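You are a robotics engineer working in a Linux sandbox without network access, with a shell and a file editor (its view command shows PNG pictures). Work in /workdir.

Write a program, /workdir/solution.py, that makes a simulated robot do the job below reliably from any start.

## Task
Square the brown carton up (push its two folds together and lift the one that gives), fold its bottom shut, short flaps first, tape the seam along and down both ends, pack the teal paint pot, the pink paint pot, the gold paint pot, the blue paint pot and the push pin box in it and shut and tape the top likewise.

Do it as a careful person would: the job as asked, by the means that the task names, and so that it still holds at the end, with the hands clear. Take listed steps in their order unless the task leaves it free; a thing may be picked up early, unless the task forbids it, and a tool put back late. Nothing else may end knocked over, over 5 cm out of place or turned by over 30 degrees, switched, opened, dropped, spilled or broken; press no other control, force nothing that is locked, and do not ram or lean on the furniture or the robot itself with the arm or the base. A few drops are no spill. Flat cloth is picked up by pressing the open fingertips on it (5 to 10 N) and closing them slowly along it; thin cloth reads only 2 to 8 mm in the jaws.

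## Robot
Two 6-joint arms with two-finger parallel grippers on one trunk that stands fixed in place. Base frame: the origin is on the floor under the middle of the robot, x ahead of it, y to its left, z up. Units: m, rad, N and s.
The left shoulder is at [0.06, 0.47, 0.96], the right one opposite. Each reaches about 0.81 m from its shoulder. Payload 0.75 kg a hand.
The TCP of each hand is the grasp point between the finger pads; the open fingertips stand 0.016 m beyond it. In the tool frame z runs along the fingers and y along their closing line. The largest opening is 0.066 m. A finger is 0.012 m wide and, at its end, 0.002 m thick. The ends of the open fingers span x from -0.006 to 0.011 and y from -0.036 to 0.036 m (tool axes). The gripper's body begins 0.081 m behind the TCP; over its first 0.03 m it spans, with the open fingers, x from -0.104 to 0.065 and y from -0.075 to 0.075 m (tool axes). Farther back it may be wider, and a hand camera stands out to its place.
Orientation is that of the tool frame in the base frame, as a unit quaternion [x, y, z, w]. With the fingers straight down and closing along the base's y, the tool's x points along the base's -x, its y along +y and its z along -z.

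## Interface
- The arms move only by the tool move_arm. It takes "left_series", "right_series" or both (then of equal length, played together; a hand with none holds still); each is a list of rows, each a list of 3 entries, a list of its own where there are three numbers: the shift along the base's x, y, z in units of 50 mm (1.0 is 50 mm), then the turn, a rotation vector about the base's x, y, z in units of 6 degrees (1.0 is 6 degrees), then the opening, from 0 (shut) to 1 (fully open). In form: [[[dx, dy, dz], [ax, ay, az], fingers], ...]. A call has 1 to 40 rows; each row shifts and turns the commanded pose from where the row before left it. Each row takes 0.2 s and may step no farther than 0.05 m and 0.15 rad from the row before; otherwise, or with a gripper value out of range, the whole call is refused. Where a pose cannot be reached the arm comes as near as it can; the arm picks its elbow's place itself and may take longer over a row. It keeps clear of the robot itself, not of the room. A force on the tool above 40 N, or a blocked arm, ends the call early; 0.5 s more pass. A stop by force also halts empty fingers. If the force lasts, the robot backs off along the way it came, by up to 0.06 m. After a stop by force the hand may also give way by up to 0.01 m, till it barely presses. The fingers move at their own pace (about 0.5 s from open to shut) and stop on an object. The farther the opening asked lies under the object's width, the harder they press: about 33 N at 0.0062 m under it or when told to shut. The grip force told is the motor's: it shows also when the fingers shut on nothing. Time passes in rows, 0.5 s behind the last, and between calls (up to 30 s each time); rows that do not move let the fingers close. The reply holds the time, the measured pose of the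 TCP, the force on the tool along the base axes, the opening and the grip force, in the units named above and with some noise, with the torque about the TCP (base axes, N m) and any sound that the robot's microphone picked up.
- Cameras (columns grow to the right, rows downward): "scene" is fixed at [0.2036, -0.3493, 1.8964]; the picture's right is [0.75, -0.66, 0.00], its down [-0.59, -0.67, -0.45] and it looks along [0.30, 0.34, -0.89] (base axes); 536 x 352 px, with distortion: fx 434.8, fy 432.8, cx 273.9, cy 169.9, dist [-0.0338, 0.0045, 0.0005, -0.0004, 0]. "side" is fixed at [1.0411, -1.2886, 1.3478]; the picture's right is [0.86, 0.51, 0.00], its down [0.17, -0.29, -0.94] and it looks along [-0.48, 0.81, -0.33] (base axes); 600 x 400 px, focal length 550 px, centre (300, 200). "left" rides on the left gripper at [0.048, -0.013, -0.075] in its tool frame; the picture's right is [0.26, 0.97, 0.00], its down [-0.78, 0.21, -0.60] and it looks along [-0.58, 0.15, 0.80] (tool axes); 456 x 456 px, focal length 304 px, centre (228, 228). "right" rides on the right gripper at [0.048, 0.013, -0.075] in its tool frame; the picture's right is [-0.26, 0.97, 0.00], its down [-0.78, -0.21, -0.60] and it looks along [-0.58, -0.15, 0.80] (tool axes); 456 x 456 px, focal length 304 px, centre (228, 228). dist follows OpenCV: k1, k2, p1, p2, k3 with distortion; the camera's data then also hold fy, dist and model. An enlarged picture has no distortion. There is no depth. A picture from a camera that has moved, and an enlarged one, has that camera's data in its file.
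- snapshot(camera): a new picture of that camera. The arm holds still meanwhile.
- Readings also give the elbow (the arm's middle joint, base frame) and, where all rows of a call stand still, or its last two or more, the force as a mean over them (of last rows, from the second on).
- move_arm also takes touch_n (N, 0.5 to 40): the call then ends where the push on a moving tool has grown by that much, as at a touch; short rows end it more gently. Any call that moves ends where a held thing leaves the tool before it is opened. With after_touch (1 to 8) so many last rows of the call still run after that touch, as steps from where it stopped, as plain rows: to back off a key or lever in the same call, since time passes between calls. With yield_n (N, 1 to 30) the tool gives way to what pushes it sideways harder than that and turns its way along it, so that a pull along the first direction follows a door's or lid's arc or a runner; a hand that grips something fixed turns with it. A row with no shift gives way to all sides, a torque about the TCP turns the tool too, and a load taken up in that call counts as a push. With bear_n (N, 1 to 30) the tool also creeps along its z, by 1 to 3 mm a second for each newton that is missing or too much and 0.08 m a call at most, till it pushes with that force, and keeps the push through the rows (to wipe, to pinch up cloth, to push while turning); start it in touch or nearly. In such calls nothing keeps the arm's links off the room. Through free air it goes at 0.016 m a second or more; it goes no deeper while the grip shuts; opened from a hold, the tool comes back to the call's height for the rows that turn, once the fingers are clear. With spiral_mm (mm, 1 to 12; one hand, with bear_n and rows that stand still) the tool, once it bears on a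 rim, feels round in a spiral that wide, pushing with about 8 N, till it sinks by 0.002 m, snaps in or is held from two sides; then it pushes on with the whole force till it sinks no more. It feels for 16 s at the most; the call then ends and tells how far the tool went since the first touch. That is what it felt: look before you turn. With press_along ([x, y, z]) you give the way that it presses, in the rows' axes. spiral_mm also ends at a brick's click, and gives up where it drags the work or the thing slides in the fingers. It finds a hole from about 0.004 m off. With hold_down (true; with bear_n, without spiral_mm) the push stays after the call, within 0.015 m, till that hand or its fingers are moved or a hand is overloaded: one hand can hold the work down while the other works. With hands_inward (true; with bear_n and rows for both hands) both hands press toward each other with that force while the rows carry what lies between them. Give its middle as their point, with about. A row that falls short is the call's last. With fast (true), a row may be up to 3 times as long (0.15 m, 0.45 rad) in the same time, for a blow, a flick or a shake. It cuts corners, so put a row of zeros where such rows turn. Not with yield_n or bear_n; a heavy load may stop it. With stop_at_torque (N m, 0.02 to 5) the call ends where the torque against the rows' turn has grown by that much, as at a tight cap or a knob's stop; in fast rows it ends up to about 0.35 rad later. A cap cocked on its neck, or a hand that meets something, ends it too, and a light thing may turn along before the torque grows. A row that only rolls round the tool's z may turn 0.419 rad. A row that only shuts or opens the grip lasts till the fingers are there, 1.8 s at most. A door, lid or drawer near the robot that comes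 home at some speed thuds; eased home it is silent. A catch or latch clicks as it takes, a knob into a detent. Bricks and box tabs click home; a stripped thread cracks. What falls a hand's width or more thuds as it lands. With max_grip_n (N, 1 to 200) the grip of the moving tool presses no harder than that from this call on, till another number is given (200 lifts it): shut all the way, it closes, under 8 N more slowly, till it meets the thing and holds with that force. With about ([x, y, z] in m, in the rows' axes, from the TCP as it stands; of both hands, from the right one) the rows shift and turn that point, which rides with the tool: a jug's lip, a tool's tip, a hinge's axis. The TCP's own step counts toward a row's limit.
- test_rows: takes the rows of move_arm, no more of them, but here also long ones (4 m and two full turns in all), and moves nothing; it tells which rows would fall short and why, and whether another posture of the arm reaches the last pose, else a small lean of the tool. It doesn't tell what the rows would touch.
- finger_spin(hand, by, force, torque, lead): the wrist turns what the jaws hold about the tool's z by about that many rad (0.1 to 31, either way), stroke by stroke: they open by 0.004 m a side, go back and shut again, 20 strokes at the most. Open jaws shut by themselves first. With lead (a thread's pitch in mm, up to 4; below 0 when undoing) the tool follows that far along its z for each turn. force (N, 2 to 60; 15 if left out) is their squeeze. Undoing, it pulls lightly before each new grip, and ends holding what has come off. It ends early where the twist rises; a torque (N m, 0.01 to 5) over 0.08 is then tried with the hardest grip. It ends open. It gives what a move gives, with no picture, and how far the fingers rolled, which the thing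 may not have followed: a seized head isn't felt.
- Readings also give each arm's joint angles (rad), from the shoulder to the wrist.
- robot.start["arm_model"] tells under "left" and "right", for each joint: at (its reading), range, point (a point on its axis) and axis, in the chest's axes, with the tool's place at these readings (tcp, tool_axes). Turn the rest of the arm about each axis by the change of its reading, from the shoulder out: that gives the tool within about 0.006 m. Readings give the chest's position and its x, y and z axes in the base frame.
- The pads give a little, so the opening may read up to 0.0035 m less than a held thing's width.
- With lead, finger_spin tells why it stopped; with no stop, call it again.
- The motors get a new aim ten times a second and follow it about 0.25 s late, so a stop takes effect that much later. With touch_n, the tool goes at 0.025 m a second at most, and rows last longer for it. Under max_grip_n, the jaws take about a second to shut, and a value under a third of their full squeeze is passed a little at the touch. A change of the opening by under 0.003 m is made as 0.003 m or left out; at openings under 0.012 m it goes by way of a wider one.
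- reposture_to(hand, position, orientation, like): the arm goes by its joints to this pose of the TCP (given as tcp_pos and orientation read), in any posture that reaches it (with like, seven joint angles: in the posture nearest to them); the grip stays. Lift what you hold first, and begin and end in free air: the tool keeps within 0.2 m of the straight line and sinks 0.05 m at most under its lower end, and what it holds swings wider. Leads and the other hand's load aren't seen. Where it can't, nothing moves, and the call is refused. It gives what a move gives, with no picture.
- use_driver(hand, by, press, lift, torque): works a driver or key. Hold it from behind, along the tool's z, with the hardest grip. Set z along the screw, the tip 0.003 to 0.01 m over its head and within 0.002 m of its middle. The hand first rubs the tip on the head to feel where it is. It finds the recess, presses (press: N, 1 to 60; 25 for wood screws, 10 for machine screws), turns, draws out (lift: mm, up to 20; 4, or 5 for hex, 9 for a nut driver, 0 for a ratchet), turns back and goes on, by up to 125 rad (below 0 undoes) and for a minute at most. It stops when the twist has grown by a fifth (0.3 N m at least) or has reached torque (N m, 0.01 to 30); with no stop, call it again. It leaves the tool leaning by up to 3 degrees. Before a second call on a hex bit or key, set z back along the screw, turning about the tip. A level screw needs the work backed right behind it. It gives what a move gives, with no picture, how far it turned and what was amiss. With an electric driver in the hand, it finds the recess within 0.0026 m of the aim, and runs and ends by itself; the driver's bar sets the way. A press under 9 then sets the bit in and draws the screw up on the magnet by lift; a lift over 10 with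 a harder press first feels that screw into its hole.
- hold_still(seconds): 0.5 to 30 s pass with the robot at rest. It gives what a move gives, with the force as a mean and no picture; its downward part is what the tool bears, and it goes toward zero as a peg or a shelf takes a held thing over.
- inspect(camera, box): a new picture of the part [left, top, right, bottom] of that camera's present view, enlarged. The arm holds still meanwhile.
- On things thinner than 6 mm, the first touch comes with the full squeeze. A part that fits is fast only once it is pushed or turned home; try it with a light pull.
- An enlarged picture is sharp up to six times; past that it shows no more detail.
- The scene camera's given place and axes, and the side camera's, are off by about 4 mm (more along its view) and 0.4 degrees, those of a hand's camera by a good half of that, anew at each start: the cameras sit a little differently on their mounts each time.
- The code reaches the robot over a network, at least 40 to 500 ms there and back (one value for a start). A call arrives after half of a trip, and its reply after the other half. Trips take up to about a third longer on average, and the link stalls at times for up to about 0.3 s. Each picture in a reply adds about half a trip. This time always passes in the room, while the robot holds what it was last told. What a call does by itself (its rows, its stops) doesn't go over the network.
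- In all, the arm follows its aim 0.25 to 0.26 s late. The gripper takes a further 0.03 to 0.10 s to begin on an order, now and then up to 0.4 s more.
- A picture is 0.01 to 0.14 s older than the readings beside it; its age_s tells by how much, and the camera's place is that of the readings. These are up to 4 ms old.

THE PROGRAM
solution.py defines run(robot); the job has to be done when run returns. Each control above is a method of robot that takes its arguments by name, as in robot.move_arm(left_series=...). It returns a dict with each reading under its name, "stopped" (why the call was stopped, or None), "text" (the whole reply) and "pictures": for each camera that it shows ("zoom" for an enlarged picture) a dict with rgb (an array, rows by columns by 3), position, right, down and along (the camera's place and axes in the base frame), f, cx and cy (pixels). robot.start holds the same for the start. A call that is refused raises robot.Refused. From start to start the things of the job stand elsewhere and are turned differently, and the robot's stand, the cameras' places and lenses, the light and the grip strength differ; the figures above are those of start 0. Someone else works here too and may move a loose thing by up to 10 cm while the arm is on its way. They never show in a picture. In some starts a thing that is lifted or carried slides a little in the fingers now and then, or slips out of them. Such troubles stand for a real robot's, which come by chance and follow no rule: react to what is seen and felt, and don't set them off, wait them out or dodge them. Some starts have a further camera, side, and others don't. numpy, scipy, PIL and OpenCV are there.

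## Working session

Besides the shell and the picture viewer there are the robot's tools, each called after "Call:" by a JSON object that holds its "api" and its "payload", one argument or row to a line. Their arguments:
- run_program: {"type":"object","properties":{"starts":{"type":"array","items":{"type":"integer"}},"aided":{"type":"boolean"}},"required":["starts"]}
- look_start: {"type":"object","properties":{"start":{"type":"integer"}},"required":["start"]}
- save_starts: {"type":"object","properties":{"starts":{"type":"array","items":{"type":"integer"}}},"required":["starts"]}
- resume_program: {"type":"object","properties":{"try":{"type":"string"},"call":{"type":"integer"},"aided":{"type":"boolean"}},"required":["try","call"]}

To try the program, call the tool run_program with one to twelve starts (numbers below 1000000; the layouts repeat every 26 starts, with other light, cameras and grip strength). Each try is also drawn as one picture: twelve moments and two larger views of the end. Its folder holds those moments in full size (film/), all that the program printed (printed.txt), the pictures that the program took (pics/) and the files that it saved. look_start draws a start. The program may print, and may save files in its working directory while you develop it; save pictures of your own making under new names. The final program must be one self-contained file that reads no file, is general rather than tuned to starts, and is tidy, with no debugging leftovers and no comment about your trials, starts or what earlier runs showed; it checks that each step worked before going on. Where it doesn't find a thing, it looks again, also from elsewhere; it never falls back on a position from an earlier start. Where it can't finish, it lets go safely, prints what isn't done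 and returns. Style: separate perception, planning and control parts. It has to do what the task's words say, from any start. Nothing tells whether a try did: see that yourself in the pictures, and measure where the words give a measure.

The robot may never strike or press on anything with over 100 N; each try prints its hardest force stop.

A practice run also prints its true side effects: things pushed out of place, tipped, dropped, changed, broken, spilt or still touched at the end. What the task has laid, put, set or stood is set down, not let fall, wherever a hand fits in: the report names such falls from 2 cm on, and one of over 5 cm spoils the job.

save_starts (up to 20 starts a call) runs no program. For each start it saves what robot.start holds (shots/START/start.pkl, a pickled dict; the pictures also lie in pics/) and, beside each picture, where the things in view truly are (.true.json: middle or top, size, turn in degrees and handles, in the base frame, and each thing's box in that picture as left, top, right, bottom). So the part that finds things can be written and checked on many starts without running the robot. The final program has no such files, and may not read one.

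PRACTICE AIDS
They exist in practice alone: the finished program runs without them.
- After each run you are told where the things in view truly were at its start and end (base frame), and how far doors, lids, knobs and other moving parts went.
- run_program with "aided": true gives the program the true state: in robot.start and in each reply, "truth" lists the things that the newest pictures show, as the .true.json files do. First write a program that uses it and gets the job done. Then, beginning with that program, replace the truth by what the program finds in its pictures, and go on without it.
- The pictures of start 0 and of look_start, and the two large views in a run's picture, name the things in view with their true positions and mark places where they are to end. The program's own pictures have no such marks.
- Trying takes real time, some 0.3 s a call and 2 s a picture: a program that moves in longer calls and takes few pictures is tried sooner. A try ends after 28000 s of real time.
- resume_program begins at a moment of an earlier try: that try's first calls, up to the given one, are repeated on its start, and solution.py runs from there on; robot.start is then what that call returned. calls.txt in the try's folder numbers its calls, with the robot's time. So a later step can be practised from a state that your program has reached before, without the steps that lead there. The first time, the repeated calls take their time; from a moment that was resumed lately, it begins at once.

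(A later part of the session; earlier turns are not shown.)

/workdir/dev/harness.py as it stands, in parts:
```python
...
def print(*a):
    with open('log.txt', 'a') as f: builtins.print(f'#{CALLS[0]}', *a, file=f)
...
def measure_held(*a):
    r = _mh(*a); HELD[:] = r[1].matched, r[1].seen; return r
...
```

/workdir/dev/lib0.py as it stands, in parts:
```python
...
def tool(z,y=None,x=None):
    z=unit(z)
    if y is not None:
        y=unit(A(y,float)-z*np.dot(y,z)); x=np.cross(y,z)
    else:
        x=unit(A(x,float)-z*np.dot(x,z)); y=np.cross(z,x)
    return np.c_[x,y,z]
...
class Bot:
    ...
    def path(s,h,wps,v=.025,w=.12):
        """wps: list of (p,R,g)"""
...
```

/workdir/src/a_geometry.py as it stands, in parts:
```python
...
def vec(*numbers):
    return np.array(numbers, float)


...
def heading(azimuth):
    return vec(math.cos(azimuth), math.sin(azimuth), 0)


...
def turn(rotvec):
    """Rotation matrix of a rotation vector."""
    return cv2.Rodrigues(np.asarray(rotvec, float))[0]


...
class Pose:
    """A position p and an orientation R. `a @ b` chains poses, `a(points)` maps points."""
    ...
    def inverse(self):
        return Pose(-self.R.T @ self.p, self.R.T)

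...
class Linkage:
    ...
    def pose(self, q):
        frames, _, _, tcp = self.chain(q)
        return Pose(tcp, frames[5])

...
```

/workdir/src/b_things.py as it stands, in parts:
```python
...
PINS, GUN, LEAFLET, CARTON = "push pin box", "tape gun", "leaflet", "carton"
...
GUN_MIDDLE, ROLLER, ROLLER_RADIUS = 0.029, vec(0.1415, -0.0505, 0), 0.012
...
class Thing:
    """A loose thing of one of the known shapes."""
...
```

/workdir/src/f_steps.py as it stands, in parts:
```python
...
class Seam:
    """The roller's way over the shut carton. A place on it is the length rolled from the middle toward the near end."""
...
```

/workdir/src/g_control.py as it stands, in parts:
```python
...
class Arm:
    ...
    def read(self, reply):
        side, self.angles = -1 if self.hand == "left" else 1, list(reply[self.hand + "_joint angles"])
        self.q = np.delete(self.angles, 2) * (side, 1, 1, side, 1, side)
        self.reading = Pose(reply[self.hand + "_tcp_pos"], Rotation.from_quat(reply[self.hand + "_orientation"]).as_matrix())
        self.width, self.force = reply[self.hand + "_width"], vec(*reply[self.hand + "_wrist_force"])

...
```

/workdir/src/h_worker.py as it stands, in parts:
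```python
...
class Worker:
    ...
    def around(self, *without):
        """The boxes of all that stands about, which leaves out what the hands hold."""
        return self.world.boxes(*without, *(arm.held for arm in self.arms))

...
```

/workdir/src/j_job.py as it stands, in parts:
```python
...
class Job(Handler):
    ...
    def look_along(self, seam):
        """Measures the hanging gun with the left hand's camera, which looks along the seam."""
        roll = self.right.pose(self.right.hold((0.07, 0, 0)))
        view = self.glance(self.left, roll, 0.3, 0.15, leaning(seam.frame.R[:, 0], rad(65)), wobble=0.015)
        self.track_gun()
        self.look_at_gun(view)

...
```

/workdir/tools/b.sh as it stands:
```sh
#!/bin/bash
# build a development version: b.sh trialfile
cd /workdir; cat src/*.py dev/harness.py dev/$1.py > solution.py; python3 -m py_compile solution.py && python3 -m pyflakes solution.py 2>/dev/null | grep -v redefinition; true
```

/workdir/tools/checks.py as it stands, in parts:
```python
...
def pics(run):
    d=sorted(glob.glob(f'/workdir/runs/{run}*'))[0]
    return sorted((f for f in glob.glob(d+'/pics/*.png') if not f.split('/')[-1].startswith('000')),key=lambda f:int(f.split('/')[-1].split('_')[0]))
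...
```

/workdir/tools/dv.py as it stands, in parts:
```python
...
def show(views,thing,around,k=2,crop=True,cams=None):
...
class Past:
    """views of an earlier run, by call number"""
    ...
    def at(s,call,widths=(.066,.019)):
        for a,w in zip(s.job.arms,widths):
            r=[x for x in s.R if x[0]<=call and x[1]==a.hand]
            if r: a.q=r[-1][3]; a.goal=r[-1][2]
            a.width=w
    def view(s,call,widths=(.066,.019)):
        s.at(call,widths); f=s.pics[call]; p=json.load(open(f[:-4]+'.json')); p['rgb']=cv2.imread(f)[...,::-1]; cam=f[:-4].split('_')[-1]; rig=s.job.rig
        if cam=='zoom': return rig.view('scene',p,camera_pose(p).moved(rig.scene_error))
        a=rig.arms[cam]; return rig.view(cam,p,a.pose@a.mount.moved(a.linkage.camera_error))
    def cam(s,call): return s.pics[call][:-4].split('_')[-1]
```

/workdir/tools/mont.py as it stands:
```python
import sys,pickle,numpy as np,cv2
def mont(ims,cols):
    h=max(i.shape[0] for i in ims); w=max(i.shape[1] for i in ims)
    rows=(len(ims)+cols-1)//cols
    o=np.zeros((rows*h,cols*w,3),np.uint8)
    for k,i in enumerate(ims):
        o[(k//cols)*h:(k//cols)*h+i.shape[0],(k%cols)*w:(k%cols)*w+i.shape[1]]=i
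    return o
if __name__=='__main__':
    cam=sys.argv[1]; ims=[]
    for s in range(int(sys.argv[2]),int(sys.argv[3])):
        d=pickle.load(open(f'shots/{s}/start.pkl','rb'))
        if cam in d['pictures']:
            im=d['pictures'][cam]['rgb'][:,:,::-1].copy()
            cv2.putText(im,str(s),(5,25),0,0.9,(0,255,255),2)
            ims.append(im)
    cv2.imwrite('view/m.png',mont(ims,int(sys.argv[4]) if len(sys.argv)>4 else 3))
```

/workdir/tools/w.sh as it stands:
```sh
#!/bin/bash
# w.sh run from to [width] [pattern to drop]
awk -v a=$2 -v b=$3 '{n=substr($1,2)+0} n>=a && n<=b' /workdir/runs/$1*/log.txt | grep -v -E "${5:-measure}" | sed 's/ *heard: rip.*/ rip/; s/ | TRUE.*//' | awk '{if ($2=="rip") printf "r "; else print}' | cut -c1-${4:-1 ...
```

```bash
cd /workdir && cat tools/lat.py tools/lat2.py tools/gunset.py | cut -c1-240; python3 - <<'E'
import sys; sys.path.insert(0,'tools')
from dv import *
P=Past('163_start161','bottom')
print([(c,P.cam(c)) for c in P.pics if 308<c<326 or 358<c<368])
E
```

```text
import sys,glob,re
import numpy as np
for d in sorted(sum((glob.glob(f'/workdir/runs/{r}*') for r in sys.argv[1:]),[])):
    S=[]
    for l in open(d+'/log.txt'):
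        if '> tape_stroke' in l: S.append([])
        m=re.match(r'#\d+\s+tape (\S+) (\S+) (\S+) (\S+) \| T (\S+) (\S+) (\S+) psi (\S+) C \S+ \S+ (\S+)',l)
        if m and S:
            v=[float(x) for x in m.groups()]; s=-1 if v[8]>90 else 1; S[-1].append((v[0],v[1],v[2],v[4]*s,v[5]*s,v[6],v[7],v[3]))
    for s in S:
        s=np.array(s)
        if len(s)<8: continue
        x,z=s[:,3],s[:,5]; out=f'{d[-11:]:12s}'
        for m in (np.arange(len(s))==0,(x>100)&(z<-5)&(np.arange(len(s))>0),(x>25)&(z>5),(abs(x)<=25)&(z>5),(x<-25)&(x>-70)&(z>5),(x<=-70)&(z>5)&(z<15),(x<-100)&(z<-5)&(s[:,6]<-57)):
            out+=f' | {s[m,1].mean():3.0f} {(s[m,4]-s[m,1]).mean():3.0f} ={s[m,4][np.abs(s[m,4]).argmax()]:3.0f}' if m.any() else ' |             '
        print(out)
import sys,glob,re
import numpy as np
for d in sorted(sum((glob.glob(f'/workdir/runs/{r}*') for r in sys.argv[1:]),[])):
    S=[]
    for l in open(d+'/log.txt'):
        if '> tape_stroke' in l: S.append(dict(p=[],res='',seen=[]))
        if not S: continue
        m=re.match(r'#(\d+)\s+tape (\S+) (\S+) (\S+) (\S+) \| T (\S+) (\S+) (\S+) psi (\S+) C \S+ \S+ (\S+) sw (\S+)/(\S+)',l)
        if m:
            v=[float(x) for x in m.groups()]; s=-1 if v[9]>90 else 1; S[-1]['p'].append((v[0],v[1],v[2],v[3],v[5]*s,v[6]*s,v[7],v[8],v[10],v[11],v[4]))
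        if 'gun seen' in l: S[-1]['seen'].append(int(l[1:].split()[0]))
        if 'tape_holds' in l: S[-1]['res']+=l.split()[3][0]
    for s in S:
        p=np.array(s['p'])
        if len(p)<8: continue
        cut=s['seen'][1] if len(s['seen'])>1 else 1e9
        a=p[p[:,0]<cut]; b=p[(p[:,0]>cut)&(p[:,3]<15)&(p[:,3]>5)&(p[:,7]>-25)]
        wall=a[(a[:,3]<-4)&(a[:,1]<126)][1:]; top=a[(a[:,3]>5)&(a[:,1]<90)]
        f=lambda r:' '.join('%d'%x for x in r[:,5])
        print(d[-12:].replace('start',''),int(p[0,0]),s['res'],'| start %d wall'%p[1,5],f(wall),'| top',f(top[-3:]),'sw %.0f/%.0f'%(top[-1,8],top[-1,9]) if len(top) else '','| 2nd',f(b[::3]),'| w',int(a[:,10].max()))
exec(open('/workdir/tools/dv.py').read())
import re
def holdof(v): return Pose(vec(*v[:3])/1e3,turn(np.radians(v[3:6]))@np.diag([1.,-1,-1])).inverse()
def looks(run):
    P=Past(run,'bottom'); out=[]; n=0; car=None; prior=None
    for l in P.log:
        if '> tape_stroke' in l: n=0
        if '> put_back' in l: n=9
        m=re.match(r'#(\d+)\s+tape .* C (\S+) (\S+) (\S+)',l)
        if m: car=[float(x) for x in m.groups()[1:]]
        m=re.match(r'#(\d+)\s+measure .*EST corner (\S+) (.*)front (\S+) (\S+) (\S+) yaw (\S+)',l)
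        if m: est=m.groups()
        m=re.match(r'#(\d+) gun (seen None|taken \S+) \| hold (.*) rot (.*) EST (.*) rot (.*)',l.split(' fit')[0])
        if m:
            c=int(m.group(1)); t=[float(x) for x in (m.group(3)+' '+m.group(4)).split()]; e=[float(x) for x in (m.group(5)+' '+m.group(6)).split()]
            if 'seen' in m.group(2):
                fl={}
                for w,en,a in re.findall(r'(\w)([TB])=(\S+)',est[2]): fl[{x[0]:x for x in WALLS}[w],BOTTOM if en=='B' else TOP]=rad(float(a))
                top=float(est[5])<820; yaw=rad(float(est[6]))
                f=Pose.on_level(*vec(*map(float,est[3:6]))/1e3,yaw)@Pose(R=turn_about(0,np.pi*top))
                carton=Carton(f@Pose(EY*HALF_WIDTH),np.pi/2).changed(flaps=fl)
                if n in(1,2,3): carton=carton.changed(flaps={(w,carton.upper_end):np.pi/2 for w in WALLS})
                out.append(dict(run=run,call=c,kind=n,true=holdof(t),est=holdof(e),P=P,carton=carton)); n+=1
    return out
def views(L):
    P=L['P']; c=L['call']; V={P.cam(k):P.view(k) for k in P.pics if c-2<=k<=c}; P.at(c); P.job.world.things[CARTON]=L['carton']; return V,P.job.right.pose
[(311, 'right'), (314, 'left'), (315, 'right'), (316, 'zoom'), (318, 'left'), (319, 'zoom'), (323, 'left'), (324, 'zoom'), (360, 'left'), (361, 'right'), (362, 'zoom'), (367, 'left')]
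```

```bash
cd /workdir && python3 tools/lat2.py 163_ | cut -c1-150; python3 - <<'E'
import sys; sys.path.insert(0,'tools')
from dv import *
import re
def holdof(v): return Pose(vec(*v[:3])/1e3,turn(np.radians(v[3:6]))@np.diag([1.,-1,-1])).inverse()
P=Past('163_start161','bottom')
V=[P.view(314),P.view(316)]; P.at(316); tool=P.job.right.pose
est=holdof([-54.5,-17.8,-22.0,-0.6,-42.9,-0.6]); tr=holdof([-52.2,-15.8,-19.8,5.7,-41.2,-2.4])
ar=P.job.around()
ims=show(V,Thing(GUN,tool@est),ar,crop=False,k=1)+show(V,Thing(GUN,tool@tr),ar,crop=False,k=1)
ims=[cv2.resize(i,(600,600)) for i in ims]
cv2.imwrite('view/m.png',mont(ims,2))
E
```

```text
163_156 347 (( | start 7 wall -1 3 2 | top 12 0 3 sw 1/-0 | 2nd 5 7 6 7 | w 20
163_156 888 (( | start 0 wall -2 -3 3 | top 4 8 7 sw 2/-0 | 2nd 4 8 8 3 | w 21
163_157 321 (( | start 3 wall -1 3 1 6 | top 6 6 3 sw 1/0 | 2nd 7 14 11 11 | w 20
163_157 883 (( | start 7 wall -1 3 3 7 | top 9 6 9 sw 2/0 | 2nd 3 5 5 3 | w 20
163_158 349 (( | start 4 wall -4 1 0 | top -1 -1 1 sw -0/0 | 2nd -1 2 3 4 | w 20
163_158 940 (( | start 3 wall 2 2 0 0 | top -1 0 1 sw -0/0 | 2nd -3 -3 -3 -5 | w 20
163_158 1201 (( | start 4 wall -2 -3 -3 -5 | top 2 -3 -4 sw 0/-0 | 2nd 0 -1 0 -2 | w 20
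163_159 339 (( | start 2 wall 0 -1 1 -1 | top 6 2 0 sw 0/-0 | 2nd 3 2 2 2 | w 21
163_159 871 (( | start -1 wall 2 4 3 3 | top 1 1 2 sw 0/0 | 2nd 1 0 0 -3 | w 20
163_160 317 (( | start 0 wall -2 -1 0 -1 | top 2 1 2 sw 1/-0 | 2nd -3 2 2 1 | w 20
163_160 870 (( | start 0 wall -5 -1 0 -1 | top -5 -4 -1 sw -1/0 | 2nd -1 1 1 1 | w 20
163_161 325 (( | start -15 wall -19 -24 | top -24 -26 -25 sw -4/0 | 2nd 2 -1 -1 -2 | w 20
163_161 499 (( | start 1 wall 0 -3 -2 | top 4 2 0 sw 1/0 | 2nd -1 -2 -1 3 | w 20
163_161 1035 (( | start -13 wall -14 -19 -19 -20 -20 | top -23 -24 -21 sw -3/0 | 2nd 0 4 6 7 | w 20
163_161 1210 (( | start -2 wall -8 -7 -6 | top -4 -2 -3 sw 0/0 | 2nd -1 -2 3 | w 20
163_162 341 (( | start 4 wall 1 -1 0 | top 5 -1 0 sw 0/0 | 2nd 7 4 4 3 | w 20
163_162 889 (( | start 3 wall 6 14 19 | top 27 24 25 sw 7/-0 | 2nd -1 2 0 | w 19
163_162 1065 (( | start -3 wall -6 -2 -2 | top 0 0 -2 sw 0/-0 | 2nd -4 -1 0 2 | w 20
163_163 367 (( | start -1 wall -3 -5 -3 | top 2 0 0 sw 0/-0 | 2nd -2 2 2 2 | w 21
163_163 895 (( | start -1 wall -4 -2 -2 | top 1 2 1 sw 0/-0 | 2nd 1 1 0 | w 20
163_164 345 (( | start 3 wall 2 4 2 5 | top 9 1 2 sw 0/-0 | 2nd 7 7 6 6 | w 22
163_164 882 (( | start 3 wall 0 3 8 7 6 | top 12 9 8 sw 2/0 | 2nd 3 3 6 2 | w 22
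163_165 358 (( | start 0 wall -3 -4 -5 | top 10 5 10 sw 3/0 | 2nd 0 1 2 1 | w 23
163_165 937 (( | start 3 wall -2 0 1 0 | top 1 -5 -4 sw -1/-0 | 2nd 0 1 -1 -2 | w 23
163_168 317 (( | start 2 wall -3 -3 -3 | top 8 5 10 sw 3/0 | 2nd -1 0 2 1 | w 22
163_168 842 (( | start 3 wall 3 -3 -2 -2 0 -2 -1 | top 12 8 12 sw 3/0 | 2nd -3 -3 -3 -2 | w 23
163_169 336 (( | start 3 wall 0 2 3 1 | top 3 4 2 sw 2/0 | 2nd 6 7 3 4 | w 20
163_169 875 (( | start 1 wall -3 -4 -1 0 | top 1 0 -1 sw 0/0 | 2nd -1 0 -2 0 | w 20
```

View /workdir/view/m.png

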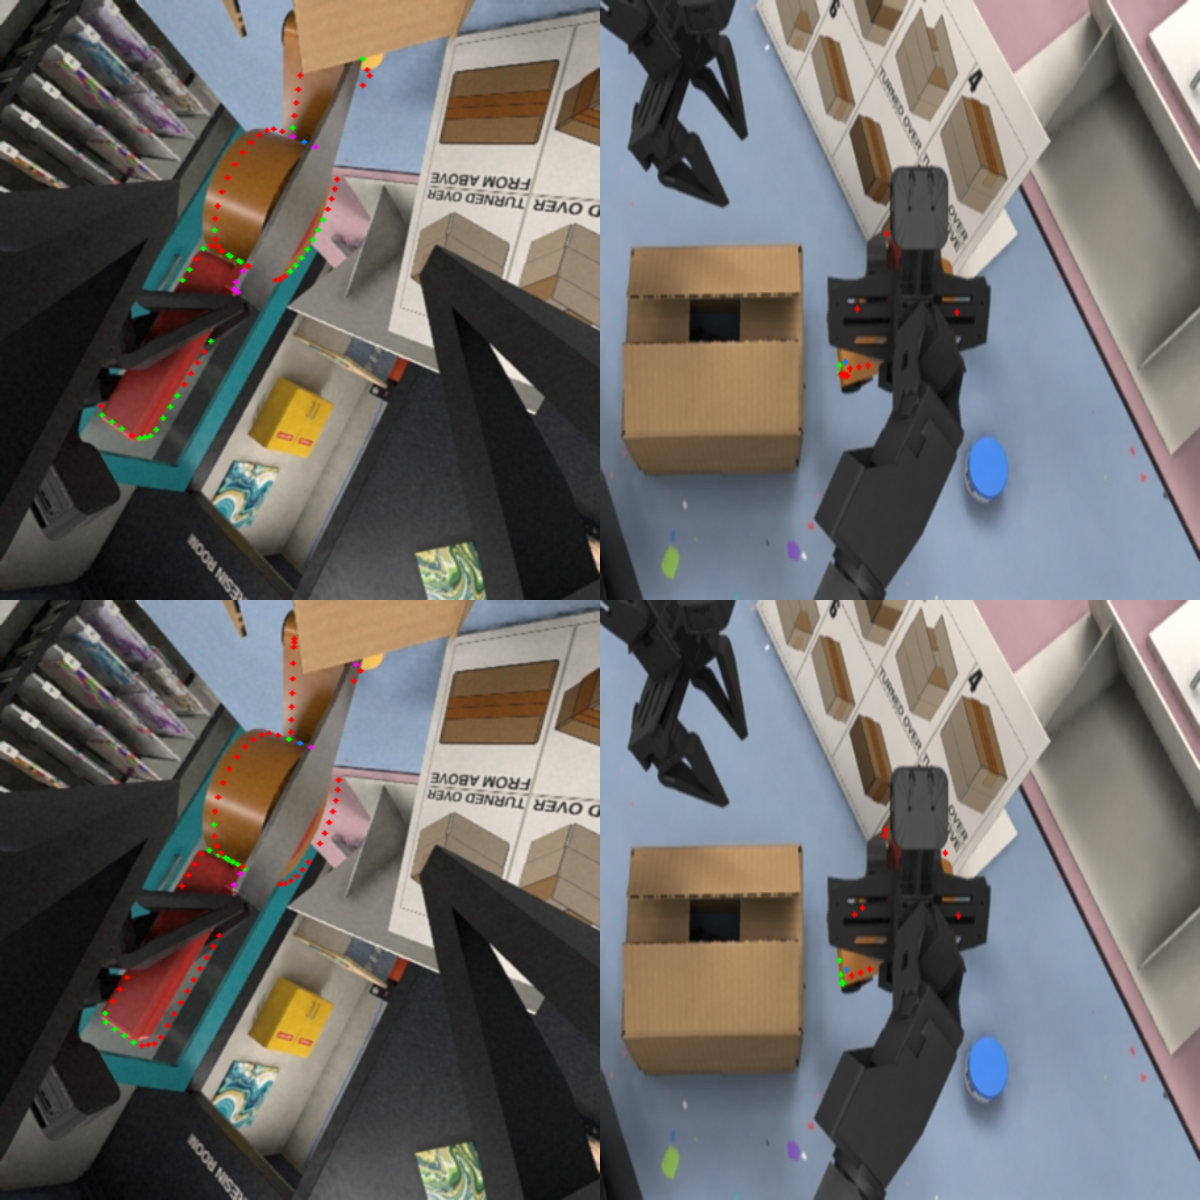

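```bash
cd /workdir && cat > tools/lat3.py <<'E'
import sys,glob,re
import numpy as np
rows=[]
for d in sorted(sum((glob.glob(f'/workdir/runs/{r}*') for r in sys.argv[1:]),[])):
    try: L=open(d+'/log.txt').read().split('\n')
    except: continue
    st=None
    for l in L:
        if '> tape_stroke' in l: st=dict(k=0,fit=None,n=0)
        if '> put_back' in l: st=None
        if st is None: continue
        m=re.match(r'#(\d+) gun seen.*EST.* fit (\d+) (\d+)$',l)
        if m: st['k']+=1; st['fit']=(int(m[1]),int(m[2]),int(m[3])); st['n']=0
        m=re.match(r'#(\d+)\s+tape (\S+) (\S+) (\S+) (\S+) \| T (\S+) (\S+) (\S+) psi (\S+) C \S+ \S+ (\S+)',l)
        if m and st['fit'] and st['n']==0:
            v=[float(x) for x in m.groups()]; s=-1 if v[9]>90 else 1; st['n']=1
            rows.append((st['fit'][1]/st['fit'][2],st['k'],d.split('/')[-1],st['fit'],v[6]*s-v[2]))
for k in (1,2):
    R=sorted(r for r in rows if r[1]==k); print('look',k,len(R))
    for r in R[:14]: print('  %.2f'%r[0],*r[2:])
    e=np.array([abs(r[4]) for r in R]); s=np.array([r[0] for r in R])
    for a,b in ((0,.5),(.5,.6),(.6,.7),(.7,.8),(.8,1.1)):
        m=(s>=a)&(s<b); print('   ',a,b,m.sum(),e[m].mean().round(1) if m.any() else '',e[m].max() if m.any() else '')
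E
python3 tools/lat3.py 14 15 16; grep -n "def glance" -A32 src/h_worker.py
```

```text
look 1 93
  0.42 157_start132 (320, 56, 132) -2.0
  0.45 157_start132 (910, 55, 123) -2.0
  0.45 163_start161 (316, 40, 89) -16.0
  0.45 163_start161 (1026, 38, 84) -11.0
  0.46 163_start169 (327, 61, 132) 2.0
  0.47 163_start156 (337, 55, 116) 0.0
  0.48 152_start106 (294, 71, 149) 5.0
  0.48 152_start115 (886, 50, 104) -4.0
  0.48 163_start160 (858, 63, 131) 2.0
  0.48 161_start132 (1178, 56, 116) -5.0
  0.49 152_start107 (338, 62, 127) 3.0
  0.49 152_start107 (874, 62, 126) 0.0
  0.50 149_start78 (309, 60, 121) 3.0
  0.50 149_start85 (355, 73, 146) 1.0
    0 0.5 13 4.2 16.0
    0.5 0.6 59 1.9 5.0
    0.6 0.7 21 1.9 4.0
    0.7 0.8 0  
    0.8 1.1 0  
look 2 93
  0.27 152_start115 (935, 29, 106) 23.0
  0.37 149_start87 (1145, 65, 177) 28.0
  0.41 152_start109 (947, 78, 190) 2.0
  0.45 149_start92 (515, 75, 166) -9.0
  0.46 163_start156 (929, 52, 114) 6.0
  0.51 149_start81 (928, 87, 172) 2.0
  0.51 152_start107 (923, 79, 156) 1.0
  0.51 155_start115 (936, 66, 130) 7.0
  0.51 149_start80 (1265, 84, 165) -2.0
  0.52 157_start134 (928, 80, 154) 2.0
  0.52 148_start57 (390, 95, 182) 3.0
  0.52 151_start84 (385, 55, 105) -1.0
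  0.53 152_start113 (390, 87, 163) 2.0
  0.53 163_start157 (922, 92, 172) 2.0
    0 0.5 5 13.6 28.0
    0.5 0.6 26 2.9 8.0
    0.6 0.7 28 2.2 8.0
    0.7 0.8 18 2.1 4.0
    0.8 1.1 16 1.8 5.0
82:    def glance(self, arm, point, distance=0.3, lean=0.4, axis=-UP, seed=0, wobble=0.0):
83-        """A view of a point from the nearest fit place of a hand's camera, or None."""
84-        q = viewpoints(self.room(arm, FULL_OPENING, beside=self.rig.other(arm).balls),
85-                       arm.mount, point, distance, 300, lean, axis, seed)
86-        if not len(q):
87-            return None
88-        self.travel(arm, q[Route.span(q, arm.goal).argmin()], FULL_OPENING)
89-        view = self.rig.hand_view(arm)
90-        view.wobble = wobble
91-        return view
92-
93-    def spot(self, view, name, middle=TABLE_MIDDLE, reach=TABLE_REACH):
94-        """Looks for a thing, lying as it was delivered, in a view. Gives whether it was found."""
95-        thing, match = locate(view, as_delivered(name, self.world.table), middle, reach, TURNS.get(name, (0,)))
96-        if match > (0.5 if name in (CARTON, LEAFLET) + POTS else 0.35):
97-            thing, fit = measure([view], thing, self.around(name), thing.slips(0.008, 0.08))
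98-            if fit.share > 0.45 or name == LEAFLET:
99-                self.world.put(thing)
100-                return True
101-        return False
102-
103-    def search(self, name):
104-        """Finds a thing with the scene camera, or else with the hands' cameras from above several parts of the table."""
105-        if self.spot(self.rig.scene_view(), name):
106-            return
107-        side = self.world[name].pose.p[1] if name in self.world.things else -1 if name in (GUN,) + POTS[2:] else 1
108-        places = [vec(x, y, self.world.table) for x in (0.42, 0.62) for y in (-0.45, -0.18, 0.18, 0.45)]
109-        for place in sorted(places, key=lambda p: abs(p[1] - np.clip(side, -0.45, 0.45))):
110-            arm = self.left if place[1] > 0 else self.right
111-            view = self.glance(arm, place, 0.42, 0.25)
112-            if view is not None and self.spot(view, name, place[:2], (0.25, 0.25)):
113-                return
114-        raise Trouble(f"the {name} cannot be found")
```

```bash
cd /workdir && cat > tools/g8.py <<'E'
import sys; sys.path.insert(0,'/workdir/tools')
from dv import *
import re
from multiprocessing import Pool
def holdof(v): return Pose(vec(*v[:3])/1e3,turn(np.radians(v[3:6]))@np.diag([1.,-1,-1])).inverse()
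def cases(run):
    out=[]; k=None; L=open(f'/workdir/runs/{run}/log.txt').read().split('\n'); taken=None
    for l in L:
        if '> tape_stroke' in l: k=0
        if '> put_back' in l: k=None
        m=re.match(r'#(\d+) gun (seen None|taken \S+) \| hold (.*) rot (.*) EST (.*) rot (.*)',l.split(' fit')[0])
        if m:
            t=[float(x) for x in (m[3]+' '+m[4]).split()]; e=[float(x) for x in (m[5]+' '+m[6]).split()]
            if 'taken' in m[2]: taken=e
            elif k==0: out.append((run,int(m[1]),t,e,taken,l.split('fit')[1])); k=1
    return out
def one(c):
    run,call,t,e,taken,fit=c
    P=Past(run,'bottom' if call<700 else 'top'); calls={P.cam(k):k for k in P.pics if call-2<=k<=call}
    if 'left' not in calls: return ''
    V=[P.view(calls['left']),P.view(calls['zoom'])]; P.at(call); tool=P.job.right.pose
    T=tool@holdof(t); ar=P.job.around(); across=Seam(P.job.carton).frame.R[:,1]; across=vec(-.4848,.8746,0)*-1 if 0 else heading(rad(61))
    out=f'{run[-12:]:12s} {call:5d} {fit:8s} {((tool@holdof(e))(ROLLER)-T(ROLLER))@across*1e3:4.0f} |'
    res=[]
    for w in (0.015,0.03,0.05):
        V[0].wobble=w
        g,f=measure_held(V,Thing(GUN,tool@holdof(taken)),tool,ar); d=(g.pose(ROLLER)-T(ROLLER))@across*1e3
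        out+=f' {f.matched:3d}/{f.seen:3d} {f.share:.2f} {d:4.0f} |'; res.append(d)
    return out,res
if __name__=='__main__':
    C=sum((cases(r) for r in sorted(os.listdir('/workdir/runs')) if r.startswith(tuple(sys.argv[1:]))),[])
    R=[r for r in Pool(6).map(one,C) if r]
    for o,_ in R: print(o)
    print(np.sqrt((np.array([r for _,r in R])**2).mean(0)))
E
nproc; time python3 tools/g8.py 163_
```

```text
2
163_start156   337  55 116     2 |  62/116 0.56    4 |  62/116 0.55    4 |  58/117 0.52    7 |
163_start156   878  67 108     2 |  59/112 0.56    3 |  65/110 0.62    3 |  68/109 0.66    3 |
163_start157   311  79 141     5 |  79/141 0.57    5 |  82/143 0.59    5 |  81/143 0.59    5 |
163_start157   871  82 136     7 |  82/140 0.60    8 |  82/143 0.60    8 |  80/142 0.59    6 |
163_start158   339  86 143     2 |  81/144 0.61    4 |  78/143 0.59    4 |  78/142 0.59    4 |
163_start158   930  80 143     1 |  81/143 0.61    3 |  81/143 0.60    3 |  82/144 0.61    4 |
163_start158  1191  87 146    -4 |  76/130 0.63   -2 |  75/129 0.63   -2 |  73/130 0.60   -2 |
163_start159   329  81 148    -3 |  80/152 0.56   -3 |  83/154 0.58   -4 |  84/152 0.60   -3 |
163_start159   861  73 137    -3 |  75/136 0.56   -2 |  80/135 0.62   -1 |  78/137 0.59   -2 |
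163_start160   306  70 134    -1 |  76/137 0.58   -0 |  73/137 0.57   -0 |  79/135 0.64    0 |
163_start160   858  63 131     2 |  66/132 0.55   -1 |  67/132 0.56   -0 |  64/127 0.55    3 |
163_start161   316  40 89      7 |  46/100 0.44   -7 |  59/ 93 0.61   -6 |  55/ 91 0.60   -1 |
163_start161   487  70 111    -6 |  33/ 85 0.42    9 |  55/ 93 0.60   -1 |  55/ 91 0.63   -1 |
163_start161  1026  38 84      4 |  60/ 94 0.65  -11 |  59/ 90 0.67   -6 |  60/ 91 0.69   -6 |
163_start161  1199  70 111    -9 |  64/ 97 0.65  -10 |  61/ 97 0.62  -10 |  59/ 99 0.60  -11 |
163_start162   332  85 148    -3 |  84/144 0.59   -3 |  82/145 0.58   -3 |  78/135 0.60   -3 |
163_start162   880  88 144     1 |  89/145 0.63    2 |  92/146 0.65    2 |  89/144 0.63    2 |
163_start162  1055  95 144    -1 |  96/147 0.69   -2 |  94/144 0.72   -1 |  92/144 0.70   -0 |
163_start163   358  81 146    -9 |  83/148 0.62   -7 |  82/146 0.62   -6 |  85/151 0.56   -8 |
163_start163   885  68 134    -7 |  70/136 0.56   -9 |  67/137 0.53   -6 |  70/139 0.53   -7 |
163_start164   335  61 113     6 |  61/116 0.59    6 |  61/117 0.58    6 |  62/120 0.57    6 |
163_start164   872  66 108     5 |  66/108 0.63    5 |  64/109 0.61    7 |  65/109 0.62    7 |
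163_start165   347  86 145    -2 |  86/147 0.62   -2 |  83/147 0.58   -1 |  87/147 0.64   -2 |
163_start165   927  84 141    -3 |  78/140 0.57    1 |  81/143 0.58   -1 |  81/143 0.59   -1 |
163_start168   308  86 142     1 |  85/141 0.62    1 |  84/143 0.60    1 |  86/140 0.63    1 |
163_start168   833  78 134     2 |  80/138 0.59    4 |  78/139 0.59    6 |  79/140 0.61    6 |
163_start169   327  61 132    -0 |  61/131 0.50    1 |  65/130 0.53    2 |  64/126 0.54    3 |
163_start169   863  63 114     5 |  60/104 0.60    6 |  68/113 0.63    4 |  68/114 0.63    4 |
[5.193 4.484 4.671]
real	0m39.300s
user	1m16.712s
sys	0m0.269s
```

```bash
cd /workdir && sed -i 's/Pool(6)/Pool(2)/; s/(0.015,0.03,0.05)/(0.015,0.028)/' tools/g8.py && python3 tools/g8.py 149_ 152_ 2>&1 | awk '{n=NF} {print}' | cut -c1-100 | tail -60 | awk 'NR%1==0' | awk '{d1=$(NF-6); d2=$(NF-1); if (d1>6||d1<-6||d2>6||d2<-6||NF<5) print}'
```

```text
awk: cmd. line:1: (FILENAME=- FNR=1) fatal: attempt to access field -5
```

```bash
cd /workdir && tools/w.sh 163_start162 878 925 150 "measure|snapshot|inspect" | head -40
```

```text
#880 gun seen None | hold -60.7 -18.6 -23.2 rot 8.6 -38.5 -0.6 EST -57.9 -17.5 -23.9 rot 6.5 -38.7 0.5 fit 88 144
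#889      tape 131 -1 -65 18 | T -130 0 -68 psi -1 C 428 -53 149 sw -0.1/-0.6 grip -14/14
#891      tape 130 -0 -66 18 | T -132 -3 -68 psi -1 C 428 -53 149 sw 0.8/-0.3 grip -14/15
#893      tape 98 1 -60 19 | T -119 -5 -67 psi -4 C 428 -53 149 sw 1.0/-0.6 grip -17/17
r #895      tape 116 -1 -43 19 | T -118 -6 -49 psi -5 C 428 -53 149 sw 2.2/-0.7 grip -15/16
r #897      tape 118 -2 -29 19 | T -118 -14 -34 psi -4 C 428 -53 149 sw 3.8/-0.7 grip -15/15
#899      tape 118 3 -10 19 | T -117 -19 -16 psi -4 C 428 -53 149 sw 5.1/-0.0 grip -17/17
#901      tape 131 0 0 19 | T -124 -23 -5 psi -3 C 428 -53 149 sw 5.9/-0.3 grip -15/15
#903      tape 131 -0 1 19 | T -128 -22 -6 psi -4 C 428 -53 149 sw 5.9/-0.3 grip -15/15
#905      tape 125 -1 11 19 | T -122 -20 5 psi -4 C 428 -53 149 sw 5.9/-0.4 grip -14/14
#907      tape 111 -1 18 18 | T -110 -24 12 psi -5 C 428 -53 149 sw 7.0/-0.4 grip -15/14
#909      tape 100 -1 19 18 | T -99 -25 13 psi -5 C 428 -53 149 sw 7.0/-0.6 grip -15/15
#911      tape 93 -1 20 18 | T -93 -26 14 psi -5 C 428 -53 149 sw 7.1/-0.3 grip -15/14
#913      tape 86 -1 20 18 | T -83 -24 14 psi -5 C 428 -53 149 sw 7.1/-0.3 grip -15/14
#915      tape 89 4 18 18 | T -86 -27 13 psi -5 C 428 -53 149 sw 6.8/0.7 grip -16/16
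#917      tape 67 -2 12 18 | T -65 -24 14 psi -6 C 428 -53 149 sw 6.7/-0.4 grip -14/13
#919      tape 50 -1 12 18 | T -50 -25 13 psi -7 C 428 -53 149 sw 7.0/-0.3 grip -15/14
```

```bash
cd /workdir && python3 tools/g8.py 149_ 152_ > view/g8.txt 2>&1; tail -3 view/g8.txt | cut -c1-200; wc -l view/g8.txt
```

```text
    raise self._value
IndexError: list index out of range
31 view/g8.txt
```

```bash
cd /workdir && sed -i "s/P=Past(run,'bottom' if call<700 else 'top');/P=Past(run,'bottom' if call<700 or not glob.glob(f'\/workdir\/runs\/{run}\/cp_top*') else 'top');/" tools/g8.py && python3 tools/g8.py 149_ 152_ > view/g8.txt 2>&1; tail -1 view/g8.txt | cut -c1-200; awk 'NF>8{d1=$(NF-5); d2=$(NF-1); if (d1>6||d1<-6||d2>6||d2<-6) print}' view/g8.txt | cut -c1-110
```

```text
[3.221 3.305]
149_start83    310  49 94     -4 |  49/ 95 0.52   -2 |  50/ 95 0.53   -2 |
149_start83    840  47 89     -3 |  47/ 89 0.53   -5 |  46/ 90 0.50   -5 |
149_start91    341  88 155     5 |  88/155 0.63    8 |  89/154 0.64    8 |
149_start91    892  82 152     8 |  81/152 0.59    8 |  79/151 0.58    9 |
152_start109   315  57 93      5 |  55/ 93 0.60    6 |  56/ 93 0.60    6 |
152_start109   899  50 99      3 |  51/ 96 0.53    3 |  50/ 96 0.52    4 |
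```

```bash
cd /workdir && python3 - <<'E'
import sys; sys.path.insert(0,'tools')
from dv import *
P=Past('163_start162','top')
ims=[]
for c in sorted(P.pics):
    if 888<=c<=904 and P.cam(c)=='right':
        im=cv2.imread(P.pics[c]); im=np.clip(im*1.4,0,255).astype('uint8'); cv2.putText(im,str(c),(3,14),0,.5,(0,255,255),1); ims.append(cv2.resize(im,(380,380)))
cv2.imwrite('view/m.png',mont(ims,4))
E
```

```text
(no output)
```

View /workdir/view/m.png

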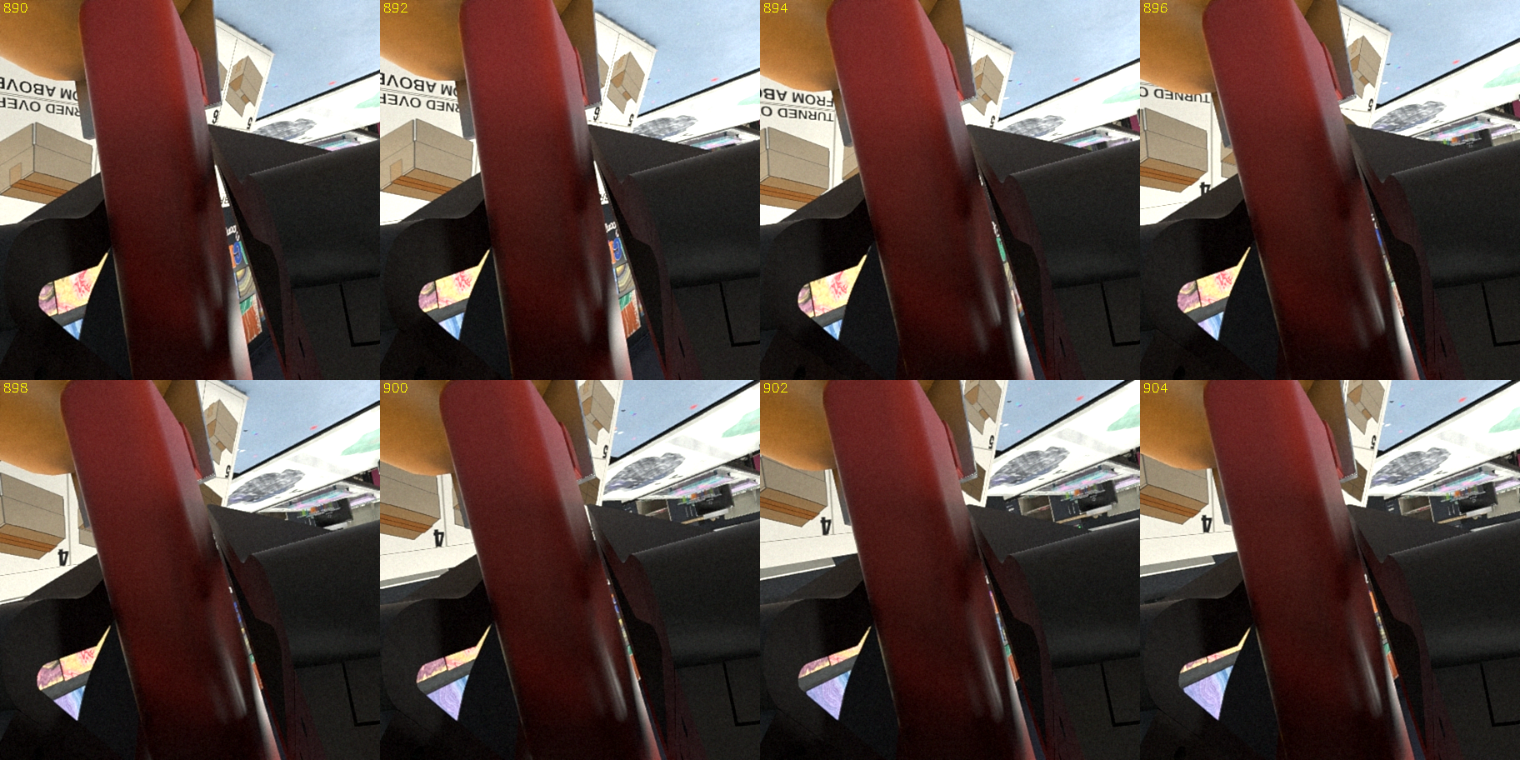

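```bash
cd /workdir && sed -i 's/wobble=0.015)/wobble=0.025)/' src/j_job.py && grep -n "wobble=" src/j_job.py && tools/b.sh all
```

```text
523:        view = self.glance(self.left, roll, 0.3, 0.15, leaning(seam.frame.R[:, 0], rad(65)), wobble=0.025)
```

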